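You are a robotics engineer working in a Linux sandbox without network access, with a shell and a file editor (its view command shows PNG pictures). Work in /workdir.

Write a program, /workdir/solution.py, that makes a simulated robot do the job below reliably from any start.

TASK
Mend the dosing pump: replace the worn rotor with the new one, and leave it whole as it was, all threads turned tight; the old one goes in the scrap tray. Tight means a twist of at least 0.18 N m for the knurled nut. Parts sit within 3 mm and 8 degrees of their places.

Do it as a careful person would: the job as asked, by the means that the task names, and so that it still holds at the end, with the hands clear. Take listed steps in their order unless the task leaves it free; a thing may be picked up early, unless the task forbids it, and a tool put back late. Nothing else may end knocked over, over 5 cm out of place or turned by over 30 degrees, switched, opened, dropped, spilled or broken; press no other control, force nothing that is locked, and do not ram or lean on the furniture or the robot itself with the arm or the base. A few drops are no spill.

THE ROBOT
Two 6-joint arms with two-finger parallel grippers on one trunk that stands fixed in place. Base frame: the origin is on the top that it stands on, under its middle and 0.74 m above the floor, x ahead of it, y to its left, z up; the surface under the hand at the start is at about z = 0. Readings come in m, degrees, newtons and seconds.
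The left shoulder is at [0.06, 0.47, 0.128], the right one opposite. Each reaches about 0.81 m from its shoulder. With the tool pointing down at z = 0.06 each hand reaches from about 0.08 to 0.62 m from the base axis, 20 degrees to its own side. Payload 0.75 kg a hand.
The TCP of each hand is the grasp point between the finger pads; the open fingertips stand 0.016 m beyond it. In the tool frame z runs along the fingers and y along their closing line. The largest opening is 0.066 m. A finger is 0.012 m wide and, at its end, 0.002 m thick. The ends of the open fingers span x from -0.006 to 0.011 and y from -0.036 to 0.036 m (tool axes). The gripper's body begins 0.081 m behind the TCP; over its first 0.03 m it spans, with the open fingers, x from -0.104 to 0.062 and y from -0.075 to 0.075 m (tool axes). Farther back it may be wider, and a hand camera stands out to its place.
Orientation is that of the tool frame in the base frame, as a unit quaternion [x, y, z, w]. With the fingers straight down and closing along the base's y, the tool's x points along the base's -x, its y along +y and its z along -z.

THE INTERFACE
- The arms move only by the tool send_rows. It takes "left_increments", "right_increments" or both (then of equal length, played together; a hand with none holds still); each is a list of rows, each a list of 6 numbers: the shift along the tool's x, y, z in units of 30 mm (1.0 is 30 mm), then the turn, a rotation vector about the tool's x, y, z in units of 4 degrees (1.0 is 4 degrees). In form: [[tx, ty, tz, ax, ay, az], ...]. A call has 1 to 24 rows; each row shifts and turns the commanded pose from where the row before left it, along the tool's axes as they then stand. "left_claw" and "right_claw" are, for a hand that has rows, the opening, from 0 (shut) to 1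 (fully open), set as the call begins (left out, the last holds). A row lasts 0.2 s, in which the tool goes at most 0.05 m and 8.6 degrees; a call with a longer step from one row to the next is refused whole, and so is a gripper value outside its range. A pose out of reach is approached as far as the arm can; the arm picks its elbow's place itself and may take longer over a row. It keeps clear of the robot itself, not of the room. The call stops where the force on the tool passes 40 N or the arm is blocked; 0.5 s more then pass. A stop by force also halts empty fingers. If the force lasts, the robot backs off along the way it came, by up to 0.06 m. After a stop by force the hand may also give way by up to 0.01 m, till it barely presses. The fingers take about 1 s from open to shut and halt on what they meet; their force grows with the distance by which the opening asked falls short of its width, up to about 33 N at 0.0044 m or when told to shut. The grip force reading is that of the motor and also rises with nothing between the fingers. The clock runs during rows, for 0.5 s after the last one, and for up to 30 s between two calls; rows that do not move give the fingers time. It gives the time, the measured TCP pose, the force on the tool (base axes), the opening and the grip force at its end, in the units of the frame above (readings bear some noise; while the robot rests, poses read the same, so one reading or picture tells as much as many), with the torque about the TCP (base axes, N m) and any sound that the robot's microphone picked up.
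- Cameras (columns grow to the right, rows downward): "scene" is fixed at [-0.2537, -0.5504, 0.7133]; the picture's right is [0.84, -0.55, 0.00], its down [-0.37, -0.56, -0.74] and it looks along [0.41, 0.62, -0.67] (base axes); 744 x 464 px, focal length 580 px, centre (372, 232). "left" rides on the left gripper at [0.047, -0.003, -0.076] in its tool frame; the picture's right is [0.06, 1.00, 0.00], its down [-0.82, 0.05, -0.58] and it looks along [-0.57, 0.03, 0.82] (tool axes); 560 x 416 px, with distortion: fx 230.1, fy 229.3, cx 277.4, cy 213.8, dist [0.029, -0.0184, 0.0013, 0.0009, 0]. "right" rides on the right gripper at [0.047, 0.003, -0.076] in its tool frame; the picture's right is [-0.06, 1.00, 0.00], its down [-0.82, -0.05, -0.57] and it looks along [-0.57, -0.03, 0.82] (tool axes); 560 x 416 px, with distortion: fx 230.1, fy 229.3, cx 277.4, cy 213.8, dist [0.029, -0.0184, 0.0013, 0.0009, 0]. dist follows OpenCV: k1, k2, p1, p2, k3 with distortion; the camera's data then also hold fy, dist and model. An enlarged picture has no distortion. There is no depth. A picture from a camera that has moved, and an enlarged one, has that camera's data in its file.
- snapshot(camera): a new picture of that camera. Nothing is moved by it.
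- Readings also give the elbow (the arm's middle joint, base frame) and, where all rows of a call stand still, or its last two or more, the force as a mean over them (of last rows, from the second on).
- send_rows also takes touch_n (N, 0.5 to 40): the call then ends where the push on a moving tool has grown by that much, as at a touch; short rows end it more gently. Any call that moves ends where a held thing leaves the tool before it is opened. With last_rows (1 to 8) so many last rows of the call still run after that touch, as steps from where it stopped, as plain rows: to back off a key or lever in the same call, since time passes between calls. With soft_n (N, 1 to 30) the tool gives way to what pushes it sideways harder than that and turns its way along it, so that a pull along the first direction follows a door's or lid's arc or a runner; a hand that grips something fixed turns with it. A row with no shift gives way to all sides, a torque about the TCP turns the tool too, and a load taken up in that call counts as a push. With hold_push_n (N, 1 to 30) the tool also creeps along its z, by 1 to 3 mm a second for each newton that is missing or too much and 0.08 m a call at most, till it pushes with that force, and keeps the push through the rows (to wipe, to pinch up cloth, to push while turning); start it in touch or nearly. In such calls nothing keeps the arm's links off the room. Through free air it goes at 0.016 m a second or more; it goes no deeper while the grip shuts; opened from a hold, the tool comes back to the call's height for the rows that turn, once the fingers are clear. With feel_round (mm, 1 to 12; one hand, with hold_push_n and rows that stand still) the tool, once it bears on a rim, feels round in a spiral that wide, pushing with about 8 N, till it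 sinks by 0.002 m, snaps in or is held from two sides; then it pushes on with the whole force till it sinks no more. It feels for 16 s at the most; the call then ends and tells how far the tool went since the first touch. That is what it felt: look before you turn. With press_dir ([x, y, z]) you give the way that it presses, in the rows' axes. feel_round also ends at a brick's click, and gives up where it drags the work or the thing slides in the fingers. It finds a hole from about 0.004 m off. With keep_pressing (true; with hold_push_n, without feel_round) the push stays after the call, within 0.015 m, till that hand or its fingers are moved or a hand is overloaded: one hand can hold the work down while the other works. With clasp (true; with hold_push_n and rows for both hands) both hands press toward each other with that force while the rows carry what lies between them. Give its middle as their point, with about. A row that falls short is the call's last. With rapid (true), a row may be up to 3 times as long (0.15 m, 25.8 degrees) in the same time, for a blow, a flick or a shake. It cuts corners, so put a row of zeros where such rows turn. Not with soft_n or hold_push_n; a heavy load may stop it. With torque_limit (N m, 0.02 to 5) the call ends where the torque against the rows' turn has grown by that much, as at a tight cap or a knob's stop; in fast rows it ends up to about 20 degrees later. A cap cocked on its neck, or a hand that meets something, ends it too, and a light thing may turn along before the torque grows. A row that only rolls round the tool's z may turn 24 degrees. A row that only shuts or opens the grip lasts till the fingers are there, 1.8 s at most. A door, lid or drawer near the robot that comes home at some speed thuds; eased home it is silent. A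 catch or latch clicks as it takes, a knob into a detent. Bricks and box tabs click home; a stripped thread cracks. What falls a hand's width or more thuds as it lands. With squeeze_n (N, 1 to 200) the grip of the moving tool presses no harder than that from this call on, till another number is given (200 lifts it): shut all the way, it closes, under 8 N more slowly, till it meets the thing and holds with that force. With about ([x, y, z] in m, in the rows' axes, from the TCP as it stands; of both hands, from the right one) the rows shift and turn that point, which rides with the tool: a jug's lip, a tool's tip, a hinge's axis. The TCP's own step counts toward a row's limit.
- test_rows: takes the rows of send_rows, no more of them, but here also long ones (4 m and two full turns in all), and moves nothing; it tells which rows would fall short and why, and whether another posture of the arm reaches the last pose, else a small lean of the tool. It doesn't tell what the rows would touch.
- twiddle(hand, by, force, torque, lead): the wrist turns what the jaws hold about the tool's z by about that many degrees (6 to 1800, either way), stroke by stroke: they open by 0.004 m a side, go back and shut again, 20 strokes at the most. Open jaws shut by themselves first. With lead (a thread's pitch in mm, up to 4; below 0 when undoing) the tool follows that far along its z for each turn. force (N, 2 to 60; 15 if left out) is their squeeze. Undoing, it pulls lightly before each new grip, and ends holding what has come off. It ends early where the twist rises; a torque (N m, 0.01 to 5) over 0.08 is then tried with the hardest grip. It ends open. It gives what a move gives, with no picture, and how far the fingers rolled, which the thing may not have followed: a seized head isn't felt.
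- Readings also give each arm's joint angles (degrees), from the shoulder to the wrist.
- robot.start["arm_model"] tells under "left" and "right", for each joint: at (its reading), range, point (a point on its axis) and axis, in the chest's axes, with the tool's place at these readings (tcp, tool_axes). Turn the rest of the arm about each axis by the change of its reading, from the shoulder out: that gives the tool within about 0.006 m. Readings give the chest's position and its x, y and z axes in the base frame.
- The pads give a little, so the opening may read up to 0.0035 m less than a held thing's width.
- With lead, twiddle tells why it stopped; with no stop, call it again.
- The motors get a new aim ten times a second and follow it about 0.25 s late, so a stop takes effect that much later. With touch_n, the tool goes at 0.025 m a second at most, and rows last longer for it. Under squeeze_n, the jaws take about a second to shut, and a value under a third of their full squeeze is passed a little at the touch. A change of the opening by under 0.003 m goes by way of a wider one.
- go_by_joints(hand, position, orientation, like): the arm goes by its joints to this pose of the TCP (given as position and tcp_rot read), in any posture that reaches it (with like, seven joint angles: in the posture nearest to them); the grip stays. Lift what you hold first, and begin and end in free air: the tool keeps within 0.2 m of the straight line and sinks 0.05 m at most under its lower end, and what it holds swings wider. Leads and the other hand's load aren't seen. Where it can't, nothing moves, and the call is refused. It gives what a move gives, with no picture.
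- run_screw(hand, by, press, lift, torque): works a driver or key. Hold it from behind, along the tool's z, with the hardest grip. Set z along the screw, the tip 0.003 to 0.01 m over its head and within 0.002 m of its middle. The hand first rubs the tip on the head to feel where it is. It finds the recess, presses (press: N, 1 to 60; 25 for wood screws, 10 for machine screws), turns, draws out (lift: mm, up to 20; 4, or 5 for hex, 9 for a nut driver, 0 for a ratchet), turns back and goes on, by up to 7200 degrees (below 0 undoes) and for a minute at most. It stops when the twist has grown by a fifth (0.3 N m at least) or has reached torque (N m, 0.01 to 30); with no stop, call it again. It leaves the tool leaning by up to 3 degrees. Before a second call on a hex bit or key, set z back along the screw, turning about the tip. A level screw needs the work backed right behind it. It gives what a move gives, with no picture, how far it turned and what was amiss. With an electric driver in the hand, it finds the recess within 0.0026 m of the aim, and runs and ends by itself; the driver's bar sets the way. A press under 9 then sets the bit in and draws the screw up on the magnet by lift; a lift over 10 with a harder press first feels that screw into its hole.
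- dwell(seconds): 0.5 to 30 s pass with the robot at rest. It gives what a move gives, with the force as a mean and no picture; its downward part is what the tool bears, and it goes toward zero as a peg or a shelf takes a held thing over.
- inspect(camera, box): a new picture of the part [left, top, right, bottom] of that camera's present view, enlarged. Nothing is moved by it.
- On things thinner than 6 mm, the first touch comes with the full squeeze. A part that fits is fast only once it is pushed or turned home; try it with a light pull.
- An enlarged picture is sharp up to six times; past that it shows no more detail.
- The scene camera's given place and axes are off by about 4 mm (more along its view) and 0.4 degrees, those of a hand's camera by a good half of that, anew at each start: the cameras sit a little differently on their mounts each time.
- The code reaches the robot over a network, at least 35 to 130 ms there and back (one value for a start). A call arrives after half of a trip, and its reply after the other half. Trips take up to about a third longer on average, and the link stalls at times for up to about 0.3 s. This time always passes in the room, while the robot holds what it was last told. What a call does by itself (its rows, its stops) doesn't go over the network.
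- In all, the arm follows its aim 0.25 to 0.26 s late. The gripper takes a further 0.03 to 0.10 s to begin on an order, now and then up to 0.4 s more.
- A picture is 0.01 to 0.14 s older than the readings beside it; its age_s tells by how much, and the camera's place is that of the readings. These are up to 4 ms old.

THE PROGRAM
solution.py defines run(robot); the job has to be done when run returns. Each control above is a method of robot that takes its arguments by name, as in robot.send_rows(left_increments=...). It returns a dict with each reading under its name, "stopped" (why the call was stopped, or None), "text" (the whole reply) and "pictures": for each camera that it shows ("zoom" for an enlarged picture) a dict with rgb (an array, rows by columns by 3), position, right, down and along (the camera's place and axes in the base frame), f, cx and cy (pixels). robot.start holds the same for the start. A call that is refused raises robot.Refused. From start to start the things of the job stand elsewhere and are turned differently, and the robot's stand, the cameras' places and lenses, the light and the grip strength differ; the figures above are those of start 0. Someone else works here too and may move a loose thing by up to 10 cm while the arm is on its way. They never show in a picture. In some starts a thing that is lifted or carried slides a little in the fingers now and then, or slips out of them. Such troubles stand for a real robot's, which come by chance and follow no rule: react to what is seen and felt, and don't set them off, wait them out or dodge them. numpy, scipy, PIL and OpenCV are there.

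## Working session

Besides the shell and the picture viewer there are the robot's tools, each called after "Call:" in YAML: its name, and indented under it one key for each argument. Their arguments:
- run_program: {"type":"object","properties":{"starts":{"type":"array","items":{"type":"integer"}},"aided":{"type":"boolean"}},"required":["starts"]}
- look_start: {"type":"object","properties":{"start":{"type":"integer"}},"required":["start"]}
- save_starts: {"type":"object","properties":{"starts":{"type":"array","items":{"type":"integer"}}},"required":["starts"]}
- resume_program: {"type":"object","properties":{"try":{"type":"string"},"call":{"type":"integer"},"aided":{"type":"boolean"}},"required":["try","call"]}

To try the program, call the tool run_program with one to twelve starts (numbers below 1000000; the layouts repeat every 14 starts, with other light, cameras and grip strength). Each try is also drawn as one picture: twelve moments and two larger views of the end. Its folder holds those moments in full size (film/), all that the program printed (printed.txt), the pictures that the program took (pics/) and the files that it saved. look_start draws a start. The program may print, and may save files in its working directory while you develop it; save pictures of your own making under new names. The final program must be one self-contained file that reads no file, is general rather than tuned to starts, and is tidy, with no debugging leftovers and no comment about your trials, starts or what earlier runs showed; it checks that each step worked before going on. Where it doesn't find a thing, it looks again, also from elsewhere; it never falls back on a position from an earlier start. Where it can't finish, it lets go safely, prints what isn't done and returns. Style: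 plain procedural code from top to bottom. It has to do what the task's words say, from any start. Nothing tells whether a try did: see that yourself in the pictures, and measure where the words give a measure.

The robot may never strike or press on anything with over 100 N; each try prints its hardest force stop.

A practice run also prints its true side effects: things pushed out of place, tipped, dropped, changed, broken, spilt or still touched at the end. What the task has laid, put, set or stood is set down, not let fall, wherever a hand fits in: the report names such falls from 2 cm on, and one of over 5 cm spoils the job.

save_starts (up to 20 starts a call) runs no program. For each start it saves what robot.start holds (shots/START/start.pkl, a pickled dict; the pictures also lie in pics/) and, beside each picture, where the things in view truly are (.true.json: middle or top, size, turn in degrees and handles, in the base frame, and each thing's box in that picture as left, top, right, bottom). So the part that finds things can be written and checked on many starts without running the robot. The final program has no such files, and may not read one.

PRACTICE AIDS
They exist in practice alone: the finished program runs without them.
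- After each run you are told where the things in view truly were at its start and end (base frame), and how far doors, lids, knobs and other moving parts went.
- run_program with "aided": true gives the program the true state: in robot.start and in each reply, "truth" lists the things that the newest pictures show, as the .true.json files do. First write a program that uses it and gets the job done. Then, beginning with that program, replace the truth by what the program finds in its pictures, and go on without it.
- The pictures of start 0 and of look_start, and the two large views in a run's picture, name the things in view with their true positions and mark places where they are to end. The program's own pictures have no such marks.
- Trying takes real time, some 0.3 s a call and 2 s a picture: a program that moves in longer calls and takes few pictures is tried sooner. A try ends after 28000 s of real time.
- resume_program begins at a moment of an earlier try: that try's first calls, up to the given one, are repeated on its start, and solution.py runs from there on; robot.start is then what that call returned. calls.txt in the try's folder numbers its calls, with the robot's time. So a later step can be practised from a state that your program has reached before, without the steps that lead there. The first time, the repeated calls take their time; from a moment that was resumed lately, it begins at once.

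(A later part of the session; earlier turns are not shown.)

```bash
cd /workdir/dev; cat p3_arm.py
```

```text
# ---------------------------------------------------------------- the arms

JOINTS = [0, 1, 3, 4, 5, 6]
DEAD_BAND = np.radians([0.18, 0.85, 0.3, 0.12, 0.22, 0.18])
FULL_OPENING, FULL_SQUEEZE, LIGHT_SQUEEZE = 66, 200, 14
WRIST_RANGE = 145


def new_hand(cell, name):
    """A hand's state. Its error is six joint offsets and a shift; its pose is where the tool truly is."""
    start = cell.robot.start
    arm, chest = start['arm_model'][name], np.array(start['chest position'])
    axes = np.array(arm['axis'])[JOINTS]
    hand = Record(cell=cell, name=name, zero=np.radians(arm['at'])[JOINTS], limits=np.radians(arm['range'])[JOINTS],
                  points=(np.array(arm['point'])[JOINTS] + chest) * 1000, axes=axes / norm(axes, axis=1, keepdims=True),
                  tool=from_axes((arm['tcp'] + chest) * 1000, arm['tool_axes']),
                  error=np.zeros(9), doubt=np.diag(np.r_[np.radians([3] * 6), 8, 8, 8] ** 2),
                  measured_at=None, part=None, grip=None)
    note(hand, start)
    hand.aim = hand.q
    hand.foot = at(*hand.points[0, :2])
    hand.parking = choose_parking(hand)
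    hand.lens = prepared(start['pictures'][name], None)
    hand.mount = inv(hand.pose) @ camera_pose(start['pictures'][name])
    return hand


def forward(hand, q):
    """Tool pose, Jacobian and the joints' places at these joint angles."""
    pose, axes, points = np.eye(4), [], []
    for axis, point, angle in zip(hand.axes, hand.points, q - hand.zero):
        axes.append(pose[:3, :3] @ axis)
        points.append(apply(pose, point))
        link = twist(np.r_[point, axis * angle])
        link[:3, 3] -= link[:3, :3] @ point
        pose = pose @ link
    pose = pose @ hand.tool
    return pose, np.vstack([np.cross(axes, pose[:3, 3] - np.array(points)).T, np.transpose(axes)]), points


def solve(hand, pose, q):
    """Joint angles near q for this pose, or None."""
    scale = np.r_[[1 / 300] * 3, 1, 1, 1]
    for _ in range(25):
        here, slope, _ = forward(hand, q)
        miss = np.r_[pose[:3, 3] - here[:3, 3], untwist(pose @ inv(here))[3:]] * scale
        if norm(miss) < 1e-5:
            return q
        step = np.linalg.lstsq(slope * scale[:, None], miss, rcond=1e-4)[0]
        q = q + step * min(1, 0.4 / np.abs(step).max())
    return None


def note(hand, reply):
    """Take over the readings of a reply."""
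    pose = twist(np.r_[np.array(reply[hand.name + '_position']) * 1000,
                       Rotation.from_quat(reply[hand.name + '_tcp_rot']).as_rotvec()])
    q = np.radians(reply[hand.name + '_joint angles'])[JOINTS]
    finer = solve(hand, pose, q)
    hand.q = q if finer is None else finer
    hand.pose = tool_pose(hand, hand.q)
    hand.opening = reply[hand.name + '_opening'] * 1000
    hand.twist = reply[hand.name + '_moment'][2]


def tool_pose(hand, q):
    """Where the tool truly is at these readings."""
    return at(*hand.error[6:]) @ forward(hand, q + hand.error[:6])[0]


def bearing(hand, pose):
    """The direction from an arm's foot to a pose; at this yaw, the wrist is in the middle of its range."""
    return np.degrees(np.arctan2(*(pose[:2, 3] - hand.foot[:2, 3])[::-1]))


def posture(hand, pose, near=None):
    """The readings at which the tool truly has this pose, or None if it is out of reach."""
    if near is None:
        way = bearing(hand, pose)
        turns = np.array([way - bearing(hand, hand.tool), (yaw_of(pose) - way + 180) % 360 - 180]) * np.sign(hand.axes[[0, 5], 2])
        near = np.radians([np.degrees(hand.zero[0]) + turns[0], 15, 85, 0, 80, turns[1]])
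    q = solve(hand, at(*-hand.error[6:]) @ pose, near + hand.error[:6])
    if q is None:
        return None
    q = (q - hand.error[:6] + np.pi) % (2 * np.pi) - np.pi
    spare = np.radians([3, 3, 12, 3, 3, 3])
    return q if (q > hand.limits[:, 0] + spare).all() and (q < hand.limits[:, 1] - spare).all() else None


def send(hand, rows, **options):
    """Play rows and tell whether they were stopped. Raises Trouble if the held part has left the fingers."""
    reply = hand.cell.robot.send_rows(**{hand.name + '_increments': np.array(rows, float).tolist()}, **options)
    note(hand, reply)
    empty = hand.part is not None and hand.opening < 0.5 * hand.grip.width
    if reply['stopped'] or empty:
        hand.aim = hand.q
    if empty:
        part = let_go(hand)
        part.lost = True
        raise Trouble(f'the {part.name} has left the fingers')
    return bool(reply['stopped'])


def let_go(hand, on=None):
    part, hand.part = hand.part, None
    set_pose(part, pose_of(part), on)
    return part


def rows_between(hand, aims):
    poses = [forward(hand, q)[0] for q in aims]
    return [untwist(inv(a) @ b) / np.r_[[30] * 3, [np.radians(4)] * 3] for a, b in zip(poses, poses[1:])]


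def drive(hand, path, **options):
    """Play a list of joint readings, and tell whether it was stopped.

    Friction holds each joint anywhere within a dead band round its aim. So each aim leads by that
    band, on the side that the joint moves to.
    """
    for first in range(0, len(path), 24):
        was, slack = hand.q, np.clip(hand.aim - hand.q, -DEAD_BAND, DEAD_BAND)
        aims = [was + slack]
        for q in path[first:first + 24]:
            slack = np.where(np.abs(q - was) > np.radians(0.04), DEAD_BAND * np.sign(q - was), slack)
            aims.append(q + slack)
            was = q
        if send(hand, rows_between(hand, aims), **options):
            return True
        hand.aim = hand.q + np.clip(aims[-1] - hand.q, -DEAD_BAND, DEAD_BAND)
    return False


def line(hand, start, goal, step):
    """Joint readings along a straight line from the readings `start` to the goal, or None."""
    end = posture(hand, goal)
    if end is None:
        return None
    poses = [tool_pose(hand, q) for q in np.linspace(start, end, 9)]
    origin, turn = poses[0][:3, 3], 8 * max(norm(untwist(inv(a) @ b)[3:]) for a, b in zip(poses, poses[1:]))
    count = int(max(norm(goal[:3, 3] - origin) / step, np.degrees(turn) / 5.5, np.degrees(np.abs(end - start).max()) / 7)) + 1
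    path = []
    for share in np.arange(1, count + 1) / count:
        near = start + share * (end - start)
        pose = tool_pose(hand, near)
        pose[:3, 3] = origin + share * (goal[:3, 3] - origin)
        q = posture(hand, pose, near)
        path.append(near if q is None else q)
    return path


def move(hand, goal, step=22, **options):
    """Go straight to the goal in rows of `step` mm, and tell whether the hand was stopped."""
    path = line(hand, hand.q, goal, step)
    if path is None:
        raise Trouble(f'a pose is out of the reach of the {hand.name} hand')
    return drive(hand, path, **options)


def settle(hand, goal, within=0.8, tries=4):
    """Nudge the tool till it stands at the goal."""
    for _ in range(tries):
        miss = untwist(inv(goal) @ hand.pose)
        if norm(miss[:2]) < within and abs(miss[2]) < 1 + within and np.degrees(norm(miss[3:])) < 0.4 + within:
            return
        move(hand, goal, step=8)


def set_claw(hand, width, squeeze=FULL_SQUEEZE, then=()):
    """Set the fingers, with the aim back where the hand stands lest the joints creep on; then play more rows."""
    rows = rows_between(hand, [hand.aim, hand.q]) + [[0] * 6] * (2 if width and len(then) else 4) + list(then)
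    hand.aim = hand.q
    return send(hand, rows, squeeze_n=squeeze, **{hand.name + '_claw': float(min(width / FULL_OPENING, 1))})


def wrist_angle(hand):
    """The wrist's roll in degrees, clockwise as seen from above."""
    return -np.degrees(hand.q[5]) * np.sign(hand.axes[5, 2])


def roll(hand, degrees, width=None, squeeze=FULL_SQUEEZE):
    """Turn the wrist alone, after setting the fingers if a width is given. Gives how far it turned."""
    before, count = wrist_angle(hand), int(abs(degrees) / 22) + 1
    rows = [[0, 0, 0, 0, 0, degrees / count / 4]] * count
    send(hand, rows) if width is None else set_claw(hand, width, squeeze, rows)
    hand.aim = np.r_[hand.aim[:5], hand.q[5]]
    return wrist_angle(hand) - before


def arm_solids(hand):
    """Rough solids round an arm as it stands."""
    ball = lathe([(30, -40), (50, 0), (30, 40)], sides=8)
    joints = forward(hand, hand.q + hand.error[:6])[2]
    links = [np.vstack([joints[a] + ball, joints[b] + ball]) for a, b in ((1, 2), (2, 4))]
    return planes_of(links + [apply(hand.pose, part) for part in GRIPPER_BODY + finger_corners(hand.opening, 75, 5)])


def fixed_solids(cell):
    return TRUNK + planes_of([apply(hand.foot, ARM_FOOT) for hand in cell.hands])


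# ---------------------------------------------------------------- getting about

def bulk_of(things):
    return [planes for t in things for planes in placed(t.shape.bulk, pose_of(t))]


def obstacles(cell, but=()):
    return fixed_solids(cell) + bulk_of(known(cell, but))


def clearance(solids, tool, opening, margin, load=None):
    """The room to spare round a gripper at this pose, if it and its load are to keep `margin`."""
    slim = [side for back in range(0, 90, 6) for side in finger_corners(opening, back)]
    if load is not None:
        slim.append(apply(load.pose, surroundings(load.shape, at(), 0)))
    body = apply(tool, np.vstack(GRIPPER_BODY))
    return min(room(solids, np.vstack([apply(tool, np.vstack(slim)), body])).min(), body[:, 2].min() - 8) - margin


def raised(pose, z):
    return at(z=max(z - pose[2, 3], 0)) @ pose


def outward(hand, pose, by):
    """A pose shifted away from an arm's foot."""
    return at(*apply(at(yaw=bearing(hand, pose)), np.array([by, 0, 0]))) @ pose


def above(hand, pose, z):
    """A pose raised to the height z, and drawn back as far as the arm's reach asks."""
    poses = [outward(hand, raised(pose, z), -back) for back in (0, 10, 25, 45)]
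    return next((p for p in poses if z > pose[2, 3] and posture(hand, p) is not None), poses[0])


def choose_parking(hand):
    """A resting pose at which the arm hides little of the bench from the scene camera."""
    bench, eye = filled([-100, -350, 0], [350, 350, 0], 40), hand.cell.scene.pose[:3, 3]
    costs = []
    for reach, outward in ((220, 0), (260, 25), (300, 50)):
        pose = hand.foot @ at(yaw=outward * np.sign(hand.foot[1, 3])) @ at(reach, 0, 300) @ DOWN
        arm = Record(**{**vars(hand), 'q': posture(hand, pose), 'pose': pose})
        costs.append((hidden(arm_solids(arm), eye, bench).mean() + outward / 1000, pose))
    return min(costs, key=lambda cost: cost[0])[1]


def travel(hand, goal):
    """Go up, across and down to the goal, by the lowest way that is clear. The other hand makes way first."""
    for other in hand.cell.hands:
        if other is not hand and gap(other.pose, other.parking) > 80 and gap(goal, hand.parking) > 80:
            travel(other, other.parking)
    solids, routes = obstacles(hand.cell, [hand.part]), []
    for z in (60, 85, 110, 135, 150, 165, 200, 250, 300):
        up, over = above(hand, hand.pose, z), above(hand, goal, z)
        start = posture(hand, up, hand.q) if z > hand.pose[2, 3] else hand.q
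        path = None if start is None else line(hand, start, over, 20)
        if path is not None:
            spare = min(clearance(solids, tool_pose(hand, q), hand.opening, 12, hand.part) for q in path)
            routes.append((round(spare), up, over))
            if spare > 0:
                break
    if not routes:
        raise Trouble(f'a pose is out of the reach of the {hand.name} hand')
    _, up, over = max(routes, key=lambda route: route[0])
    for pose, step in ((up, 12), (over, 22), (goal, 12)):
        if norm(untwist(inv(pose) @ hand.pose) * [1, 1, 1, 57, 57, 57]) > 4 and move(hand, pose, step):
            raise Trouble(f'the {hand.name} hand was stopped on its way')
```

```bash
cd /workdir/dev; cat p4_find.py
```

```text
# ---------------------------------------------------------------- finding things

def look(cell, hand, points, thing=None, margin=12):
    """An enlarged picture of these points from a hand's camera, or with no hand from the scene camera.

    It comes with the solids that may hide the thing looked for.
    """
    lens = cell.scene if hand is None else Record(**{**vars(hand.lens), 'pose': hand.pose @ hand.mount})
    uv = pixels(lens, points).clip(0, lens.size)
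    half = lens.size / 2 * np.clip(((np.ptp(uv, axis=0) + 2 * margin) / lens.size).max(), 1 / 5, 1)
    middle = ((uv.min(0) + uv.max(0)) / 2).clip(half, lens.size - half)
    reply = cell.robot.inspect(camera='scene' if hand is None else hand.name,
                               box=[int(round(v)) for v in (*(middle - half), *(middle + half))])
    pic = prepared(reply['pictures']['zoom'], lens.pose)
    pic.hiders = fixed_solids(cell) + [s for t in known(cell, [thing]) for s in placed(t.shape.opaque, pose_of(t))]
    for arm in cell.hands:
        pic.hiders += placed(own_solids(arm.opening), arm.pose) if arm is hand else arm_solids(arm)
    return pic


def measure_scene(cell):
    """Set the scene camera's place right by the foot of the robot's own trunk."""
    pic = look(cell, None, TRUNK_FOOT.corners, margin=25)
    pic.hiders = [s for hand in cell.hands for s in arm_solids(hand)]
    found = search(pic, TRUNK_FOOT, [at()], 35, spread(10, 0.1, 0.1, 0.1))
    if found.score > 0.5 and found.share > 0.5:
        cell.scene.pose = at(*-found.pose[:2, 3]) @ cell.scene.pose


def measure_mount(hand):
    """Find where the camera sits on the hand from the outline of the fingers."""
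    fingers = finger_corners(hand.opening, 30)
    shape = model(loops=[corners[list(edge)] for corners in fingers for edge in ((0, 1), (1, 2), (0, 4), (2, 6))])
    pic = look(hand.cell, hand, apply(hand.pose, np.vstack(finger_corners(hand.opening, 15))), margin=15)
    pic.hiders = []
    found = search(pic, shape, [hand.pose @ at(z=z) for z in (0, -5, -2.5, 2.5, 5)], 8, spread(4, 4, 0.15, 0.25))
    if found.score > 0.6:
        hand.mount = inv(found.pose) @ pic.pose
    return found.score > 0.6


def measure_hand(hand, nudged=0.05):
    """Correct the hand's error, and the place of a pump that may have been nudged so far, from a picture of the pump.

    The unknowns are the hand's nine errors and a passing tilt of the tool that is not kept.
    Gives whether the pump was found, or None if too little of it is in view to tell.
    """
    pump, tool, first = hand.cell.pump, hand.pose, hand.measured_at is None
    drift = np.radians(0.06) + (0 if first else 0.004 * np.abs(hand.q - hand.measured_at))
    doubt = np.pad(hand.doubt, (0, 3)) + np.diag(np.r_[drift * np.ones(6), [0.5] * 3, np.radians([0.35] * 3)] ** 2)
    slope = np.c_[forward(hand, hand.q + hand.error[:6])[1], np.eye(6)]
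    slope[:3] += np.cross(slope[3:].T, pump.pose[:3, 3] - tool[:3, 3]).T
    slope = -np.kron(np.eye(2), pump.pose[:3, :3].T) @ slope
    own, pump_doubt = slope @ doubt @ slope.T, spread(nudged, 0, 0, nudged)
    pic = look(hand.cell, hand, corners_of(pump), pump, 40 if first else 8)
    if first:
        guesses = [pump.pose @ at(z=70) @ tipped(a, b) @ at(z=-70, yaw=yaw)
                   for a in (-5, -2, 2, 5) for b in (-5, -2, 2, 5) for yaw in (-6, -2, 2, 6)]
        found = search(pic, pump.shape, guesses, 45, spread(12, 12, 3, 3), keep=8)
        turned = search(pic, pump.shape, [found.pose @ at(yaw=180)], 2, spread(12, 12, 3, 3), keep=1)
        if turned.score > found.score + 0.01 and all(arm.measured_at is None for arm in hand.cell.hands):
            pump.pose, found = pump.pose @ at(yaw=180), turned
            slope = np.kron(np.eye(2), at(yaw=180)[:3, :3]) @ slope
            own = slope @ doubt @ slope.T
    elif outline(pic, pump.shape, pump.pose)[2] < 0.3:
        return None
    else:
        found = search(pic, pump.shape, [pump.pose @ at(yaw=nudged * k) for k in (0, -1, 1)], 7 + 2 * nudged, own + pump_doubt, 2)
    if found.score < 0.42:
        return False
    slid = pump_doubt @ inv(own + pump_doubt) @ untwist(inv(pump.pose) @ found.pose)
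    pump.pose = pump.pose @ at(slid[0], slid[1], 0, np.degrees(slid[5]))
    error, change = hand.error, np.zeros(12)
    for _ in range(4):
        miss = untwist(inv(pump.pose) @ hand.pose @ inv(tool) @ found.pose) - slope[:, 9:] @ change[9:]
        change += doubt @ slope.T @ np.linalg.solve(own, miss)
        hand.error = error + change[:9]
        hand.pose = tool_pose(hand, hand.q)
    gain = doubt @ slope.T @ inv(own + pump_doubt)
    hand.doubt = (doubt - gain @ (own + pump_doubt - found.doubt) @ gain.T)[:9, :9]
    hand.measured_at = hand.q
    return True


def measure_at_pump(hand, nudged=0.5):
    if measure_hand(hand, nudged) is False and measure_hand(hand, 7) is False:
        hand.cell.pump.lost = True
        raise Trouble('the pump is not where it was')


def calibrate(hand):
    """Before its first work, a hand looks at its own fingers and at the pump."""
    if hand.measured_at is not None:
        return
    pump, side, mounted = hand.cell.pump, np.sign(hand.foot[1, 3]), False
    set_claw(hand, FULL_OPENING)
    for x, y in ((-10, 0), (-10, 50), (-10, 100), (30, 70), (-10, 140), (20, 180)):
        view = at(max(pump.pose[0, 3] + x, 110), pump.pose[1, 3] + side * y, 215) @ DOWN
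        if gap(view, hand.foot) < 505:
            travel(hand, view)
            mounted = mounted or measure_mount(hand)
            if mounted and measure_hand(hand):
                return
    pump.lost = True
    raise Trouble(f'the {hand.name} hand does not see the pump')


def nearest_hand(cell, pose):
    return min(cell.hands, key=lambda hand: gap(hand.foot, pose))


def lookouts(cell, middle, reach):
    """Yields the cameras (a hand, or None for the scene camera) as the hands go to places to look from."""
    yield None
    for x, y, yaw in ((0, 0.2, 0), (0, -0.2, 0), (0, 0.6, 0), (0, -0.6, 0), (0.3, 0.4, -45), (0.3, -0.4, 45), (-0.3, 0, 0)):
        spot = middle[:2] + reach * np.array([x, y])
        view = at(max(spot[0], 110 if abs(spot[1]) < 150 else 40), spot[1], 300 if reach > 200 else 200, yaw) @ DOWN
        hand = nearest_hand(cell, view)
        if posture(hand, view) is not None and clearance(obstacles(cell, [hand.part]), view, FULL_OPENING, 12) > 0:
            if cell.pump.pose is not None and not cell.pump.lost:
                calibrate(hand)
            travel(hand, view)
            yield hand
            yield None


def unspun(part, pose, like_this):
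    """The pose of a round part, turned back about its own axis to where it was."""
    return pose @ at(yaw=-yaw_of(inv(like_this) @ pose)) if part.round else pose


def fit_near(cell, hand, thing, place, reach):
    """Fit a thing that rests near a place in an enlarged picture. A lost part may have toppled."""
    doubt = spread(20, 20, 4, 5) if hand is not None and hand.measured_at is None else spread(10, 3, 0.6, 5)
    falls = thing.rests[1:] if thing.lost else ()
    pic = look(cell, hand, apply(place, thing.shape.corners), thing, 50 if falls else reach)
    turns = range(0, 180, 10) if thing.symmetry == 180 and thing.grips else thing.turns
    finds = [search(pic, thing.shape, [place @ at(yaw=yaw) for yaw in turns], reach, doubt, keep=4)]
    for tilt in falls:
        rest = resting(thing, tilt)
        guesses = [place @ at(yaw=yaw) @ rest @ at(yaw=spin) for yaw in range(0, 360, 10) for spin in (0, 10, 20)[:1 + 2 * thing.round]]
        finds.append(search(pic, thing.shape, guesses, 2 * reach, spread(10, 2, 5 if tilt < 180 else 1, 8, rest), keep=8))
        finds[-1].pose = unspun(thing, finds[-1].pose, finds[-1].guess)
    return max(finds, key=merit)


def righted(pose, eye):
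    """Where a level thing is that a camera at `eye`, tilted by an unknown angle, sees at this pose."""
    return levelled(at(*eye) @ twist(np.r_[0, 0, 0, np.cross(pose[:3, 2], [0, 0, 1])]) @ at(*-eye) @ pose, 0)


def find(cell, thing, middle=(110, 0), reach=450, looks=15):
    """Look for a thing that rests on the bench or in a tray, till it is found. Gives whether it was."""
    middle = np.r_[middle, TRAY_FLOOR / 2 if thing.grips else 0]
    space = middle + block(reach, reach, [0, thing.shape.corners[:, 2].max()])
    for _, hand in zip(range(looks), lookouts(cell, middle, reach)):
        if hand is None and thing.lost and thing.rests[1:] and reach < 200:
            continue
        pic, rough = look(cell, hand, space, thing), hand is not None and hand.measured_at is None
        tint = tint_map(pic, thing)
        finds = [fit_near(cell, hand, thing, place, 3 * thing.step) for place in likely_places(pic, tint, thing, middle, reach)]
        others = TRUNK + bulk_of(known(cell, [thing]))
        finds = [found for found in finds if found.score > thing.enough and found.share > (0.55 if thing.grips else 0.4)
                 and has_tint(pic, tint, thing, found.pose)
                 and room(others, apply(found.pose, thing.shape.corners)).min() > (-30 if rough else -9)]
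        if finds:
            best = max(finds, key=lambda found: found.score * found.share ** 0.5)
            if rough:
                best.pose = righted(best.pose, pic.pose[:3, 3])
                travel(hand, hand.parking)
                truer = fit_near(cell, None, thing, best.pose, 45)
                best = truer if truer.score > 0.8 * thing.enough and truer.share > 0.3 else best
            floor = floor_at(cell, best.pose) if thing.grips else 0
            set_pose(thing, best.pose if tilt_of(best.pose) > 45 else levelled(best.pose, floor), None)
            return True
    return False


def floor_at(cell, pose):
    """The height of what a part at this place stands on."""
    return TRAY_FLOOR if any(tray.pose is not None and in_tray(tray, pose) for tray in (cell.scrap, cell.spares)) else 0


def in_tray(tray, pose):
    return np.abs((inv(tray.pose) @ pose)[:2, 3]).max() < tray.shape.corners.max()


def sight(hand, part, reach, doubt, sinks=()):
    """The pose at which a hand's camera sees a part that is about where it was thought to be, or None.

    If the fit is poor there, it is also tried lower by each of `sinks`.
    """
    pose, pic = pose_of(part), look(hand.cell, hand, corners_of(part), part, 15 + 2 * reach)
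    guesses = [pose @ at(yaw=yaw) for yaw in (part.turns if reach > 5 or part.round else [0])]
    found = search(pic, part.shape, guesses, reach, doubt)
    for sink in sinks if found.score < 0.58 else ():
        lower = search(pic, part.shape, [at(z=-sink) @ guess for guess in guesses], reach, doubt)
        found = lower if lower.score > found.score + 0.03 else found
    return unspun(part, found.pose, pose) if found.score > part.enough else None


def seated(cell, part):
    return (part.on is cell.pump and gap(part.pose, part.seat) < 2.5 and part.pose[2, 3] < part.seat[2, 3] + 2.5
            and tilt_of(part.pose) < 5)


def see_on_pump(hand, part, reach, doubt):
    """Gives whether a part shows about its place on the pump, and notes its pose if it sits askew."""
    measure_at_pump(hand, 1.5)
    pose, expected = sight(hand, part, reach, doubt), part.pose
    if pose is not None:
        set_pose(part, pose, hand.cell.pump)
        if seated(hand.cell, part):
            part.pose = expected
    return pose is not None


def find_at_seat(cell, part):
    """Look whether a lost part lies at its seat on the pump."""
    height = np.clip(pose_of(part)[2, 3], NUT_SEAT, NUT_FREE - 1) if part.round else part.seat[2, 3]
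    part.on, part.pose = cell.pump, levelled(part.seat, height)
    hand = nearest_hand(cell, pose_of(part))
    calibrate(hand)
    set_claw(hand, FULL_OPENING)
    travel(hand, at(*pose_of(part)[:2, 3], height + 85) @ DOWN)
    return see_on_pump(hand, part, 4, spread(1, 2, 2, 3)) or see_on_pump(hand, part, 12, spread(5, 9, 10, 12))


def find_pump_again(cell):
    """Look for the pump by its edges alone, since its nuts may be off."""
    pump = cell.pump
    for hand in lookouts(cell, pump.pose[:3, 3], 140):
        pic = look(cell, hand, surroundings(pump.shape, pump.pose, 100), pump)
        guesses = [pump.pose @ at(yaw=yaw) for yaw in sorted(range(-52, 53, 4), key=abs)]
        rough = search(pic, pump.shape, guesses, 110, spread(10, 3, 0.6, 4), keep=8)
        found = fit_near(cell, hand, pump, levelled(rough.pose, 0), 20)
        if found.score > pump.enough and found.share > 0.4:
            pump.pose = levelled(found.pose, 0)
            return True
    return False


def find_again(cell, thing):
    """Look for a lost thing: at its seat if it was lost there, round the place where it was, then all over the bench."""
    last, was = pose_of(thing), (thing.on, thing.pose)
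    try:
        if thing is cell.pump:
            found = find_pump_again(cell)
        else:
            found = last[2, 3] > 50 and gap(last, cell.pump.pose @ thing.seat) < 30 and find_at_seat(cell, thing)
            if not found:
                thing.on = thing.pose = None
                found = find(cell, thing, last[:2, 3], 140) or find(cell, thing)
        if not found:
            raise Trouble(f'the {thing.name} is not to be seen')
        if (inv(last) @ pose_of(thing))[0, 0] < 0:
            thing.pose = thing.pose @ at(yaw=180)
        thing.lost = False
    finally:
        if thing.lost:
            thing.on, thing.pose = was


def survey(cell):
    for hand in cell.hands:
        if move(hand, hand.parking):
            raise Trouble(f'the {hand.name} hand was stopped on its way')
    measure_scene(cell)
    for thing, needed in ((cell.leaflet, False), (cell.pump, True), (cell.spares, False), (cell.scrap, True), (cell.new, True)):
        if not find(cell, thing, looks=5 if thing is cell.leaflet else 15) and needed:
            raise Trouble(f'the {thing.name} is not to be seen')
```

```bash
cd /workdir/dev; cat p5_handle.py p6_job.py
```

```text
# ---------------------------------------------------------------- planning

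def ease(hand, pose, grip, solids):
    """The room to spare, up to 16 mm, if this hand holds a part at this pose; below 0 if it cannot."""
    tool = pose @ grip.pose
    if tool[2, 2] > -0.5 or abs(tool[2, 1]) > 0.25 or gap(tool @ at(z=-150), hand.foot) > 560:
        return -np.inf
    spare = min(clearance(solids, tool, grip.open, 1), 16)
    q = posture(hand, tool) if spare > 0 else None
    if q is None or posture(hand, outward(hand, raised(tool, max(tool[2, 3] + 55, 150)), 10), q) is None:
        return -np.inf
    swing, bend, turn = np.degrees([abs(q[3]), q[4], abs(q[5])])
    joints = forward(hand, q + hand.error[:6])[2]
    if turn > WRIST_RANGE or swing > 70 or bend < 25 or room(solids, np.linspace(joints[2], joints[4], 9)).min() < 40:
        return -np.inf
    return spare * (1 - turn / 1000)


def best_hold(hand, part, pose, grip, solids):
    """Of the poses that look alike, the one at which the part is easiest to hold with this grip, and that ease."""
    if pose[2, 3] > 50 and grip.lean:
        return -np.inf, pose
    alike = [pose @ at(yaw=yaw) for yaw in range(0, 360, part.symmetry)]
    return max(((ease(hand, p, grip, solids), p) for p in alike), key=lambda hold: hold[0])


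def in_the_way(cell, part, pose):
    return obstacles(cell, [part, cell.pump] if pose[2, 3] > 50 else [part])


def ways_to_hold(cell, part):
    """The hands and grips that can take the part where it is, or the one that holds it, the best first."""
    for hand in cell.hands:
        if hand.part is part:
            return [Record(hand=hand, grip=Record(**{**vars(hand.grip), 'pose': inv(part.pose)}))]
    ways, solids = [], in_the_way(cell, part, pose_of(part))
    for hand in cell.hands:
        for grip in part.grips:
            spare, pose = best_hold(hand, part, pose_of(part), grip, solids)
            cost = 5 * grip.rank - min(spare, 10) + gap(hand.foot, pose) / 50 + tilt_of(pose @ grip.pose @ DOWN) / 10
            if spare > 0:
                ways.append(Record(hand=hand, grip=grip, start=pose, cost=cost))
    return sorted(ways, key=lambda way: way.cost)


def plan(cell, part, ways, goals, spare):
    """The first goal to which one of these ways brings the part with room to spare, and that way; or None."""
    solids = in_the_way(cell, part, goals[0]) if goals else None
    for goal in goals:
        for way in ways:
            room_left, pose = best_hold(way.hand, part, goal, way.grip, solids)
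            if room_left > spare:
                return way, pose
    return None


def free_spots(cell, part, near, tilt=0):
    """Poses with room for the part at this tilt, in the spares tray or on the bench between the known things, the best first."""
    ground = [corners_of(t) for t in known(cell, cell.parts)] + [apply(hand.foot, ARM_FOOT) for hand in cell.hands]
    bench = ConvexHull(np.vstack(ground)[:, :2]).equations
    solids = obstacles(cell, [part]) + planes_of([corners_of(cell.scrap)]) + cell.blocked
    if part.round and cell.cover.on is cell.pump and cell.worn.on is cell.pump:
        for kept in free_spots(cell, cell.cover, cell.pump.pose)[:1]:
            solids += placed(cell.cover.shape.bulk, kept)
    tall = obstacles(cell, [cell.pump, *cell.parts]) + placed(planes_of([block(60, 40, [0, 120])]), cell.pump.pose)
    rest = resting(part, tilt)
    plan_view = apply(rest, part.shape.corners)[:, :2]
    base = filled([*plan_view.min(0), 3], [*plan_view.max(0), 3], 19)

    def inland(points):
        return -(points[:, :2] @ bench[:, :2].T + bench[:, 2]).max(1)

    def free(points):
        return np.minimum(room(solids, points), inland(points))

    spots = near[:3, 3] * [1, 1, 0] + grid(360, 10)
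    spots = spots[free(spots + [0, 0, 3]) > plan_view.max(0).min() + 5]
    strain = np.min([np.abs(norm(spots - hand.foot[:3, 3], axis=1) - 350).clip(130) + max(gap(hand.foot, near), 480)
                     for hand in cell.hands], axis=0)
    ample = (room(tall, spots + [0, 0, 105]).clip(0, 120) + inland(spots).clip(0, 100)
             + spots[:, 0].clip(None, 60) + norm(spots, axis=1).clip(0, 190))
    costs = norm(spots - near[:3, 3], axis=1) / 15 + (strain - ample) / 4
    yaws = [yaw_of(cell.pump.pose) + turn for turn in range(0, 360 if tilt % 180 else part.symmetry, 30)]
    if part is cell.cover and cell.spares.pose is not None:
        yaws += [yaw_of(cell.spares.pose), yaw_of(cell.spares.pose) + 90]
    scored = []
    for yaw in yaws:
        spare = free((apply(at(yaw=yaw), base) + spots[:, None]).reshape(-1, 3)).reshape(len(spots), len(base)).min(1)
        cost = np.where(spare > 5, costs - spare.clip(None, 26) - 6 * spare.clip(None, 12), np.inf)
        while len(scored) < 400 * (yaws.index(yaw) + 1) / len(yaws) and np.isfinite(cost).any():
            spot = spots[cost.argmin()]
            scored.append((cost.min(), at(*spot[:2], floor_at(cell, at(*spot)), yaw) @ rest))
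            cost[norm(spots - spot, axis=1) < 25] = np.inf
    return [pose for _, pose in sorted(scored, key=lambda entry: entry[0])]


# ---------------------------------------------------------------- handling

def check_grasp(hand):
    """See how the part lies in the fingers, in which it may have slid."""
    for reach, doubt in ((3, spread(1.5, 1.5, 3, 3)), (10, spread(4, 5, 10, 10))):
        pose = sight(hand, hand.part, reach, doubt, (3, 6, 9, 12, -4))
        if pose is not None:
            return set_pose(hand.part, pose, hand)


def see_resting(hand, part, reach):
    """See where a part rests on the bench or in a tray."""
    lies = toppled(part) % 180 > 0
    pose = sight(hand, part, reach, spread(reach / 3, 1 + reach / 7, 6 if lies else 0.5, reach / 2 + 4 * lies, part.pose))
    if pose is None:
        part.lost = True
        raise Trouble(f'the {part.name} is not where it was')
    part.pose = pose if toppled(part) else levelled(pose)


def take(part, way):
    """Take a part and lift it clear, unless the hand has it already."""
    hand, grip = way.hand, way.grip
    if hand.part is part:
        return
    fitted = part.on is hand.cell.pump
    set_pose(part, way.start, part.on)
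    calibrate(hand)
    set_claw(hand, grip.open)
    for height, reach in ((55, 14), (22, 4), (0, 3)):
        goal = at(z=height) @ pose_of(part) @ grip.pose
        if height > 50:
            travel(hand, goal)
        elif move(hand, goal, step=6):
            raise Trouble(f'the hand met something on its way to the {part.name}')
        else:
            settle(hand, goal, 1.2 if height else 0.8)
        if fitted:
            measure_at_pump(hand)
        else:
            if height > 50:
                measure_hand(hand)
            see_resting(hand, part, reach)
    settle(hand, pose_of(part) @ grip.pose, 1.2, 2)
    squeeze = LIGHT_SQUEEZE if fitted and part.round else FULL_SQUEEZE
    set_claw(hand, 0, squeeze)
    if hand.opening > grip.width + 2.5:  # the tips have caught a wider piece below
        set_claw(hand, grip.open)
        move(hand, at(z=3) @ hand.pose)
        set_claw(hand, 0, squeeze)
    if abs(hand.opening - grip.width) > 4:
        part.lost = True
        raise Trouble(f'the fingers did not get hold of the {part.name}')
    hand.part, hand.grip = part, grip
    set_pose(part, pose_of(part), hand)
    if move(hand, at(z=28) @ hand.pose, step=3.5) and hand.part is part:
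        release(hand).lost = True
        raise Trouble(f'the {part.name} does not come away')
    set_claw(hand, 0)
    check_grasp(hand)


def release(hand, on=None):
    part = let_go(hand, on)
    set_claw(hand, hand.grip.open - 4)
    return part


def put_down(hand, goal):
    """Lower the held part till it rests, and let go of it."""
    part = hand.part

    def height():
        return pose_of(part)[2, 3] - goal[2, 3]

    travel(hand, at(z=28) @ goal @ inv(part.pose))
    measure_hand(hand)
    check_grasp(hand)
    settle(hand, at(z=12) @ goal @ inv(part.pose), 1.5, 3)
    for _ in range(5):
        before = height()
        touched = move(hand, at(z=-8) @ goal @ inv(part.pose), step=1, touch_n=8)
        if not touched or height() < -3 or (before - height() < 1.5 and height() < 7):
            break
    if height() > 7:
        move(hand, at(z=30) @ hand.pose, step=6)
        hand.cell.blocked += placed(part.shape.bulk, goal)
        raise Trouble(f'the {part.name} met something as it was set down')
    release(hand)
    part.pose = at(*(part.pose - goal)[:3, 3]) @ goal
    move(hand, at(z=40) @ hand.pose, step=6)
    see_resting(hand, part, 10 if toppled(part) else 5)


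def insert(hand, seat, top):
    """Bring the held part down over a shaft or studs of this height, to its seat on the pump."""
    part, pump = hand.part, hand.cell.pump

    def goal(z):
        return pump.pose @ levelled(seat, z) @ inv(part.pose)

    def height():
        return pose_of(part)[2, 3]

    travel(hand, goal(top + 25))
    measure_at_pump(hand)
    for _ in range(5):
        move(hand, goal(top + 8), step=6)
        measure_at_pump(hand)
        check_grasp(hand)
        settle(hand, goal(top + 2.5), 0.7)
        move(hand, goal(top - 3.5), step=1.5)
        for _ in range(6):
            if height() > top - 2.2:
                move(hand, goal(height() - 0.5))
        if height() > top - 2.2:
            continue
        for _ in range(3):
            move(hand, goal(seat[2, 3] - 0.5), step=1.5)
            if height() < seat[2, 3] + 1:
                break
        check_grasp(hand)
        if height() < seat[2, 3] + 2.5:
            release(hand, pump)
            part.pose = seat
            move(hand, at(z=25) @ hand.pose, step=6)
            return check_seated(hand, part)
    raise Trouble(f'the {part.name} does not go into its place')


def check_seated(hand, part):
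    if not (see_on_pump(hand, part, 3, spread(1, 1.5, 2, 3)) and seated(hand.cell, part)):
        part.lost = True
        raise Trouble(f'the {part.name} does not sit in its place')


def bring(cell, part, goals):
    """Take the part for the first of these goals that can be reached, and give the hand and that goal.

    If no hand and grip suit both places, the part is first set down at a place between.
    """
    for _ in range(3):
        ways = ways_to_hold(cell, part)
        direct = (len(goals) > 1 and plan(cell, part, ways, goals, 13)) or plan(cell, part, ways, goals, 0)
        if direct is not None:
            take(part, direct[0])
            return direct[0].hand, direct[1]
        onward = [Record(hand=hand, grip=grip) for hand in cell.hands for grip in part.grips]
        onward = [way for way in onward if plan(cell, part, [way], goals, 2)]
        spots = free_spots(cell, part, at(cell.pump.pose[0, 3]), toppled(part))
        relays = (plan(cell, part, ways, [spot], 7) for spot in spots if plan(cell, part, onward, [spot], 9))
        relay = next(filter(None, relays), None)
        if relay is None:
            break
        take(part, relay[0])
        put_down(relay[0].hand, relay[1])
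    raise Trouble(f'no hand can take the {part.name} to its place')


# ---------------------------------------------------------------- turning the nuts

STROKE_OPENING = 36


def on_nut(hand, nut, yaw, above=0):
    return at(*(pose_of(nut) @ nut.grips[0].pose)[:3, 3] + [0, 0, above], yaw) @ DOWN


def go_to_nut(cell, nut, sense):
    """Put a hand round a nut. Gives it with the wrist angles at which its strokes begin and end."""
    hand = nearest_hand(cell, pose_of(nut))
    calibrate(hand)
    middle, solids = bearing(hand, pose_of(nut)), obstacles(cell, [part for part in cell.parts if part.on is cell.pump])
    runs = [[]]
    for angle in range(-WRIST_RANGE + 5, WRIST_RANGE, 10):
        if clearance(solids, on_nut(hand, nut, middle - angle), STROKE_OPENING, 1) > 10:
            runs[-1].append(angle)
        else:
            runs.append([])
    run = max(runs, key=len)
    if len(run) < 6:
        raise Trouble('there is no room to turn a nut')
    first, last = (run[0], run[-1])[::sense]
    set_claw(hand, STROKE_OPENING + 4)
    if gap(hand.pose, pose_of(nut)) < 10:
        roll(hand, first - wrist_angle(hand))
    else:
        travel(hand, on_nut(hand, nut, middle - first, 40))
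    measure_at_pump(hand)
    settle(hand, on_nut(hand, nut, yaw_of(hand.pose), 22), 1.2)
    if move(hand, on_nut(hand, nut, yaw_of(hand.pose)), step=5):
        raise Trouble('the hand met something on its way to a nut')
    return hand, first, last


def centre_on(hand, nut, angle):
    """With the fingers open, turn the wrist to this angle and set the tool on the nut's axis."""
    if abs(angle - wrist_angle(hand)) > 10:
        roll(hand, angle - wrist_angle(hand), STROKE_OPENING)
    measure_at_pump(hand, 1)
    settle(hand, on_nut(hand, nut, yaw_of(hand.pose)))


def stroke(hand, nut, degrees, squeeze=None):
    """Turn the nut, after gripping it if a squeeze is given, and keep count of its height."""
    turned = roll(hand, degrees, None if squeeze is None else 0, squeeze)
    if abs(hand.opening - nut.grips[0].width) > 4:
        raise Trouble('the fingers lost hold of a nut')
    nut.pose = levelled(nut.seat, np.clip(nut.pose[2, 3] - turned / 360 * PITCH, NUT_SEAT, NUT_FREE))
    return abs(turned) / 360


def see_height(hand, nut):
    pose = sight(hand, nut, 3, spread(0.4, 2, 0.5, 3))
    if pose is None:
        nut.lost = True
        raise Trouble('a nut does not show on its stud')
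    nut.pose = levelled(nut.seat, np.clip(pose[2, 3], NUT_SEAT, NUT_FREE))
    return pose[2, 3]


def unscrew(cell, nut):
    hand, first, last = go_to_nut(cell, nut, -1)
    for _ in range(3):
        turns = (NUT_FREE - nut.pose[2, 3]) / PITCH + 0.6
        while turns > 0:
            centre_on(hand, nut, first)
            turns -= max(stroke(hand, nut, last - wrist_angle(hand), FULL_SQUEEZE if nut.pose[2, 3] < NUT_SEAT + 0.3 else 10), 0.1)
        centre_on(hand, nut, (first + last) / 2)
        if see_height(hand, nut) > NUT_FREE - 1.2:
            nut.pose = nut.seat
            return
    raise Trouble('a nut does not come up')


def tighten(cell, nut):
    """Spin the nut down in long strokes, then turn on in short steps till the wrist feels it tight."""
    hand, first, last = go_to_nut(cell, nut, 1)
    idle = []
    while nut.pose[2, 3] > NUT_SEAT + 0.8:
        centre_on(hand, nut, first)
        stroke(hand, nut, min(last - wrist_angle(hand), (nut.pose[2, 3] - NUT_SEAT - 0.7) / PITCH * 360), LIGHT_SQUEEZE)
        idle.append(hand.twist)
    idle, turns = np.clip(np.median(idle or [0.05]), -0.05, 0.15), 0
    while turns < 3.5:
        centre_on(hand, nut, first)
        turns += stroke(hand, nut, 10, FULL_SQUEEZE)
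        while wrist_angle(hand) < last - 20 and hand.twist - idle < 0.3:
            turns += max(stroke(hand, nut, 26 if hand.twist - idle < 0.08 else 8), 0.01)
        if hand.twist - idle >= 0.3:
            set_claw(hand, STROKE_OPENING)
            move(hand, at(z=25) @ hand.pose, step=6)
            nut.pose = levelled(nut.seat, NUT_SEAT)
            return check_seated(hand, nut)
    raise Trouble('a nut does not get tight')


# ---------------------------------------------------------------- the job

def set_aside(cell, part):
    if part.on is cell.pump and part.round and part.pose[2, 3] < NUT_FREE - 0.01:
        unscrew(cell, part)
    if part.on is not None:
        put_down(*bring(cell, part, free_spots(cell, part, pose_of(part), toppled(part))))


def scrap(cell, part):
    tray = cell.scrap

    def spots():
        return [tray.pose @ at(x, y, TRAY_FLOOR, yaw) @ resting(part, toppled(part))
                for x, y in ((0, 0), (25, 0), (-25, 0), (0, 25), (0, -25)) for yaw in (0, 90, 180, 270)]

    if part.on is None and in_tray(tray, part.pose):
        return
    hand, goal = bring(cell, part, spots())
    travel(hand, at(z=70) @ goal @ inv(part.pose))
    if sight(hand, tray, 15, spread(5, 3, 0.5, 4)) is None:
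        tray.lost = True
        find_again(cell, tray)
        hand, goal = bring(cell, part, spots())
    put_down(hand, goal)


def mount(cell, part, top):
    """Put a part on its seat. If it has toppled, it is first set right, a quarter turn at a time."""
    if seated(cell, part):
        return
    for _ in range(2):
        if toppled(part):
            put_down(*bring(cell, part, free_spots(cell, part, pose_of(part), 90 if toppled(part) == 180 else 0)))
    hand, goal = bring(cell, part, [cell.pump.pose @ part.seat])
    insert(hand, inv(cell.pump.pose) @ goal, top)


def fasten(cell, nut):
    mount(cell, nut, STUD_TOP)
    tighten(cell, nut)


def park(cell):
    """Set down what the hands hold, and take them clear of the work."""
    for hand in cell.hands:
        if hand.part is not None:
            put_down(*bring(cell, hand.part, free_spots(cell, hand.part, hand.pose, toppled(hand.part))))
    for hand in cell.hands:
        travel(hand, hand.parking)


def finish(cell):
    """Park, and see that the worn rotor is still in the scrap tray."""
    scrap(cell, cell.worn)
    park(cell)
    pic = look(cell, None, corners_of(cell.scrap), cell.worn)
    found = search(pic, cell.worn.shape, [pose_of(cell.worn)], 15, spread(8, 3, 2, 5))
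    if found.share > 0.6 and found.score < 0.25:
        cell.worn.lost = True
        find_again(cell, cell.worn)
        scrap(cell, cell.worn)
        park(cell)


def get_clear(cell):
    """Open the hands that hold nothing, and lift both above the work."""
    for hand in cell.hands:
        if hand.pose[2, 3] < 155:
            if hand.part is None:
                set_claw(hand, max(hand.opening + 6, STROKE_OPENING))
            move(hand, above(hand, hand.pose, min(hand.pose[2, 3] + 90, 160)), step=6)


def persist(cell, step, *details):
    """Do a step. After a trouble, get clear, look again for whatever is lost and do it anew. Gives the last trouble."""
    for tries in range(5):
        try:
            if tries:
                get_clear(cell)
            for thing in cell.things:
                if thing.lost:
                    find_again(cell, thing)
            return step(cell, *details)
        except (Trouble, cell.robot.Refused) as error:
            trouble = error
    return trouble


def run(robot):
    cell = Record(robot=robot, blocked=[])
    cell.scene = prepared(robot.start['pictures']['scene'], camera_pose(robot.start['pictures']['scene']))
    cell.hands = [new_hand(cell, name) for name in ('left', 'right')]
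    list_things(cell)
    steps = [('find the things', survey),
             ('take the first nut off', set_aside, cell.nuts[0]),
             ('take the second nut off', set_aside, cell.nuts[1]),
             ('take the cover off', set_aside, cell.cover),
             ('put the worn rotor in the scrap tray', scrap, cell.worn),
             ('fit the new rotor', mount, cell.new, SHAFT_TOP),
             ('fit the cover', mount, cell.cover, STUD_TOP),
             ('fit and tighten the first nut', fasten, cell.nuts[0]),
             ('fit and tighten the second nut', fasten, cell.nuts[1]),
             ('get clear and check the scrap tray', finish)]
    for done, (_, step, *details) in enumerate(steps):
        trouble = persist(cell, step, *details)
        if trouble:
            for thing in cell.things:
                thing.lost = False
            persist(cell, get_clear)
            persist(cell, park)
            print(f'Stopped because {trouble}. Not done:', '; '.join(entry[0] for entry in steps[done:]))
            return
```

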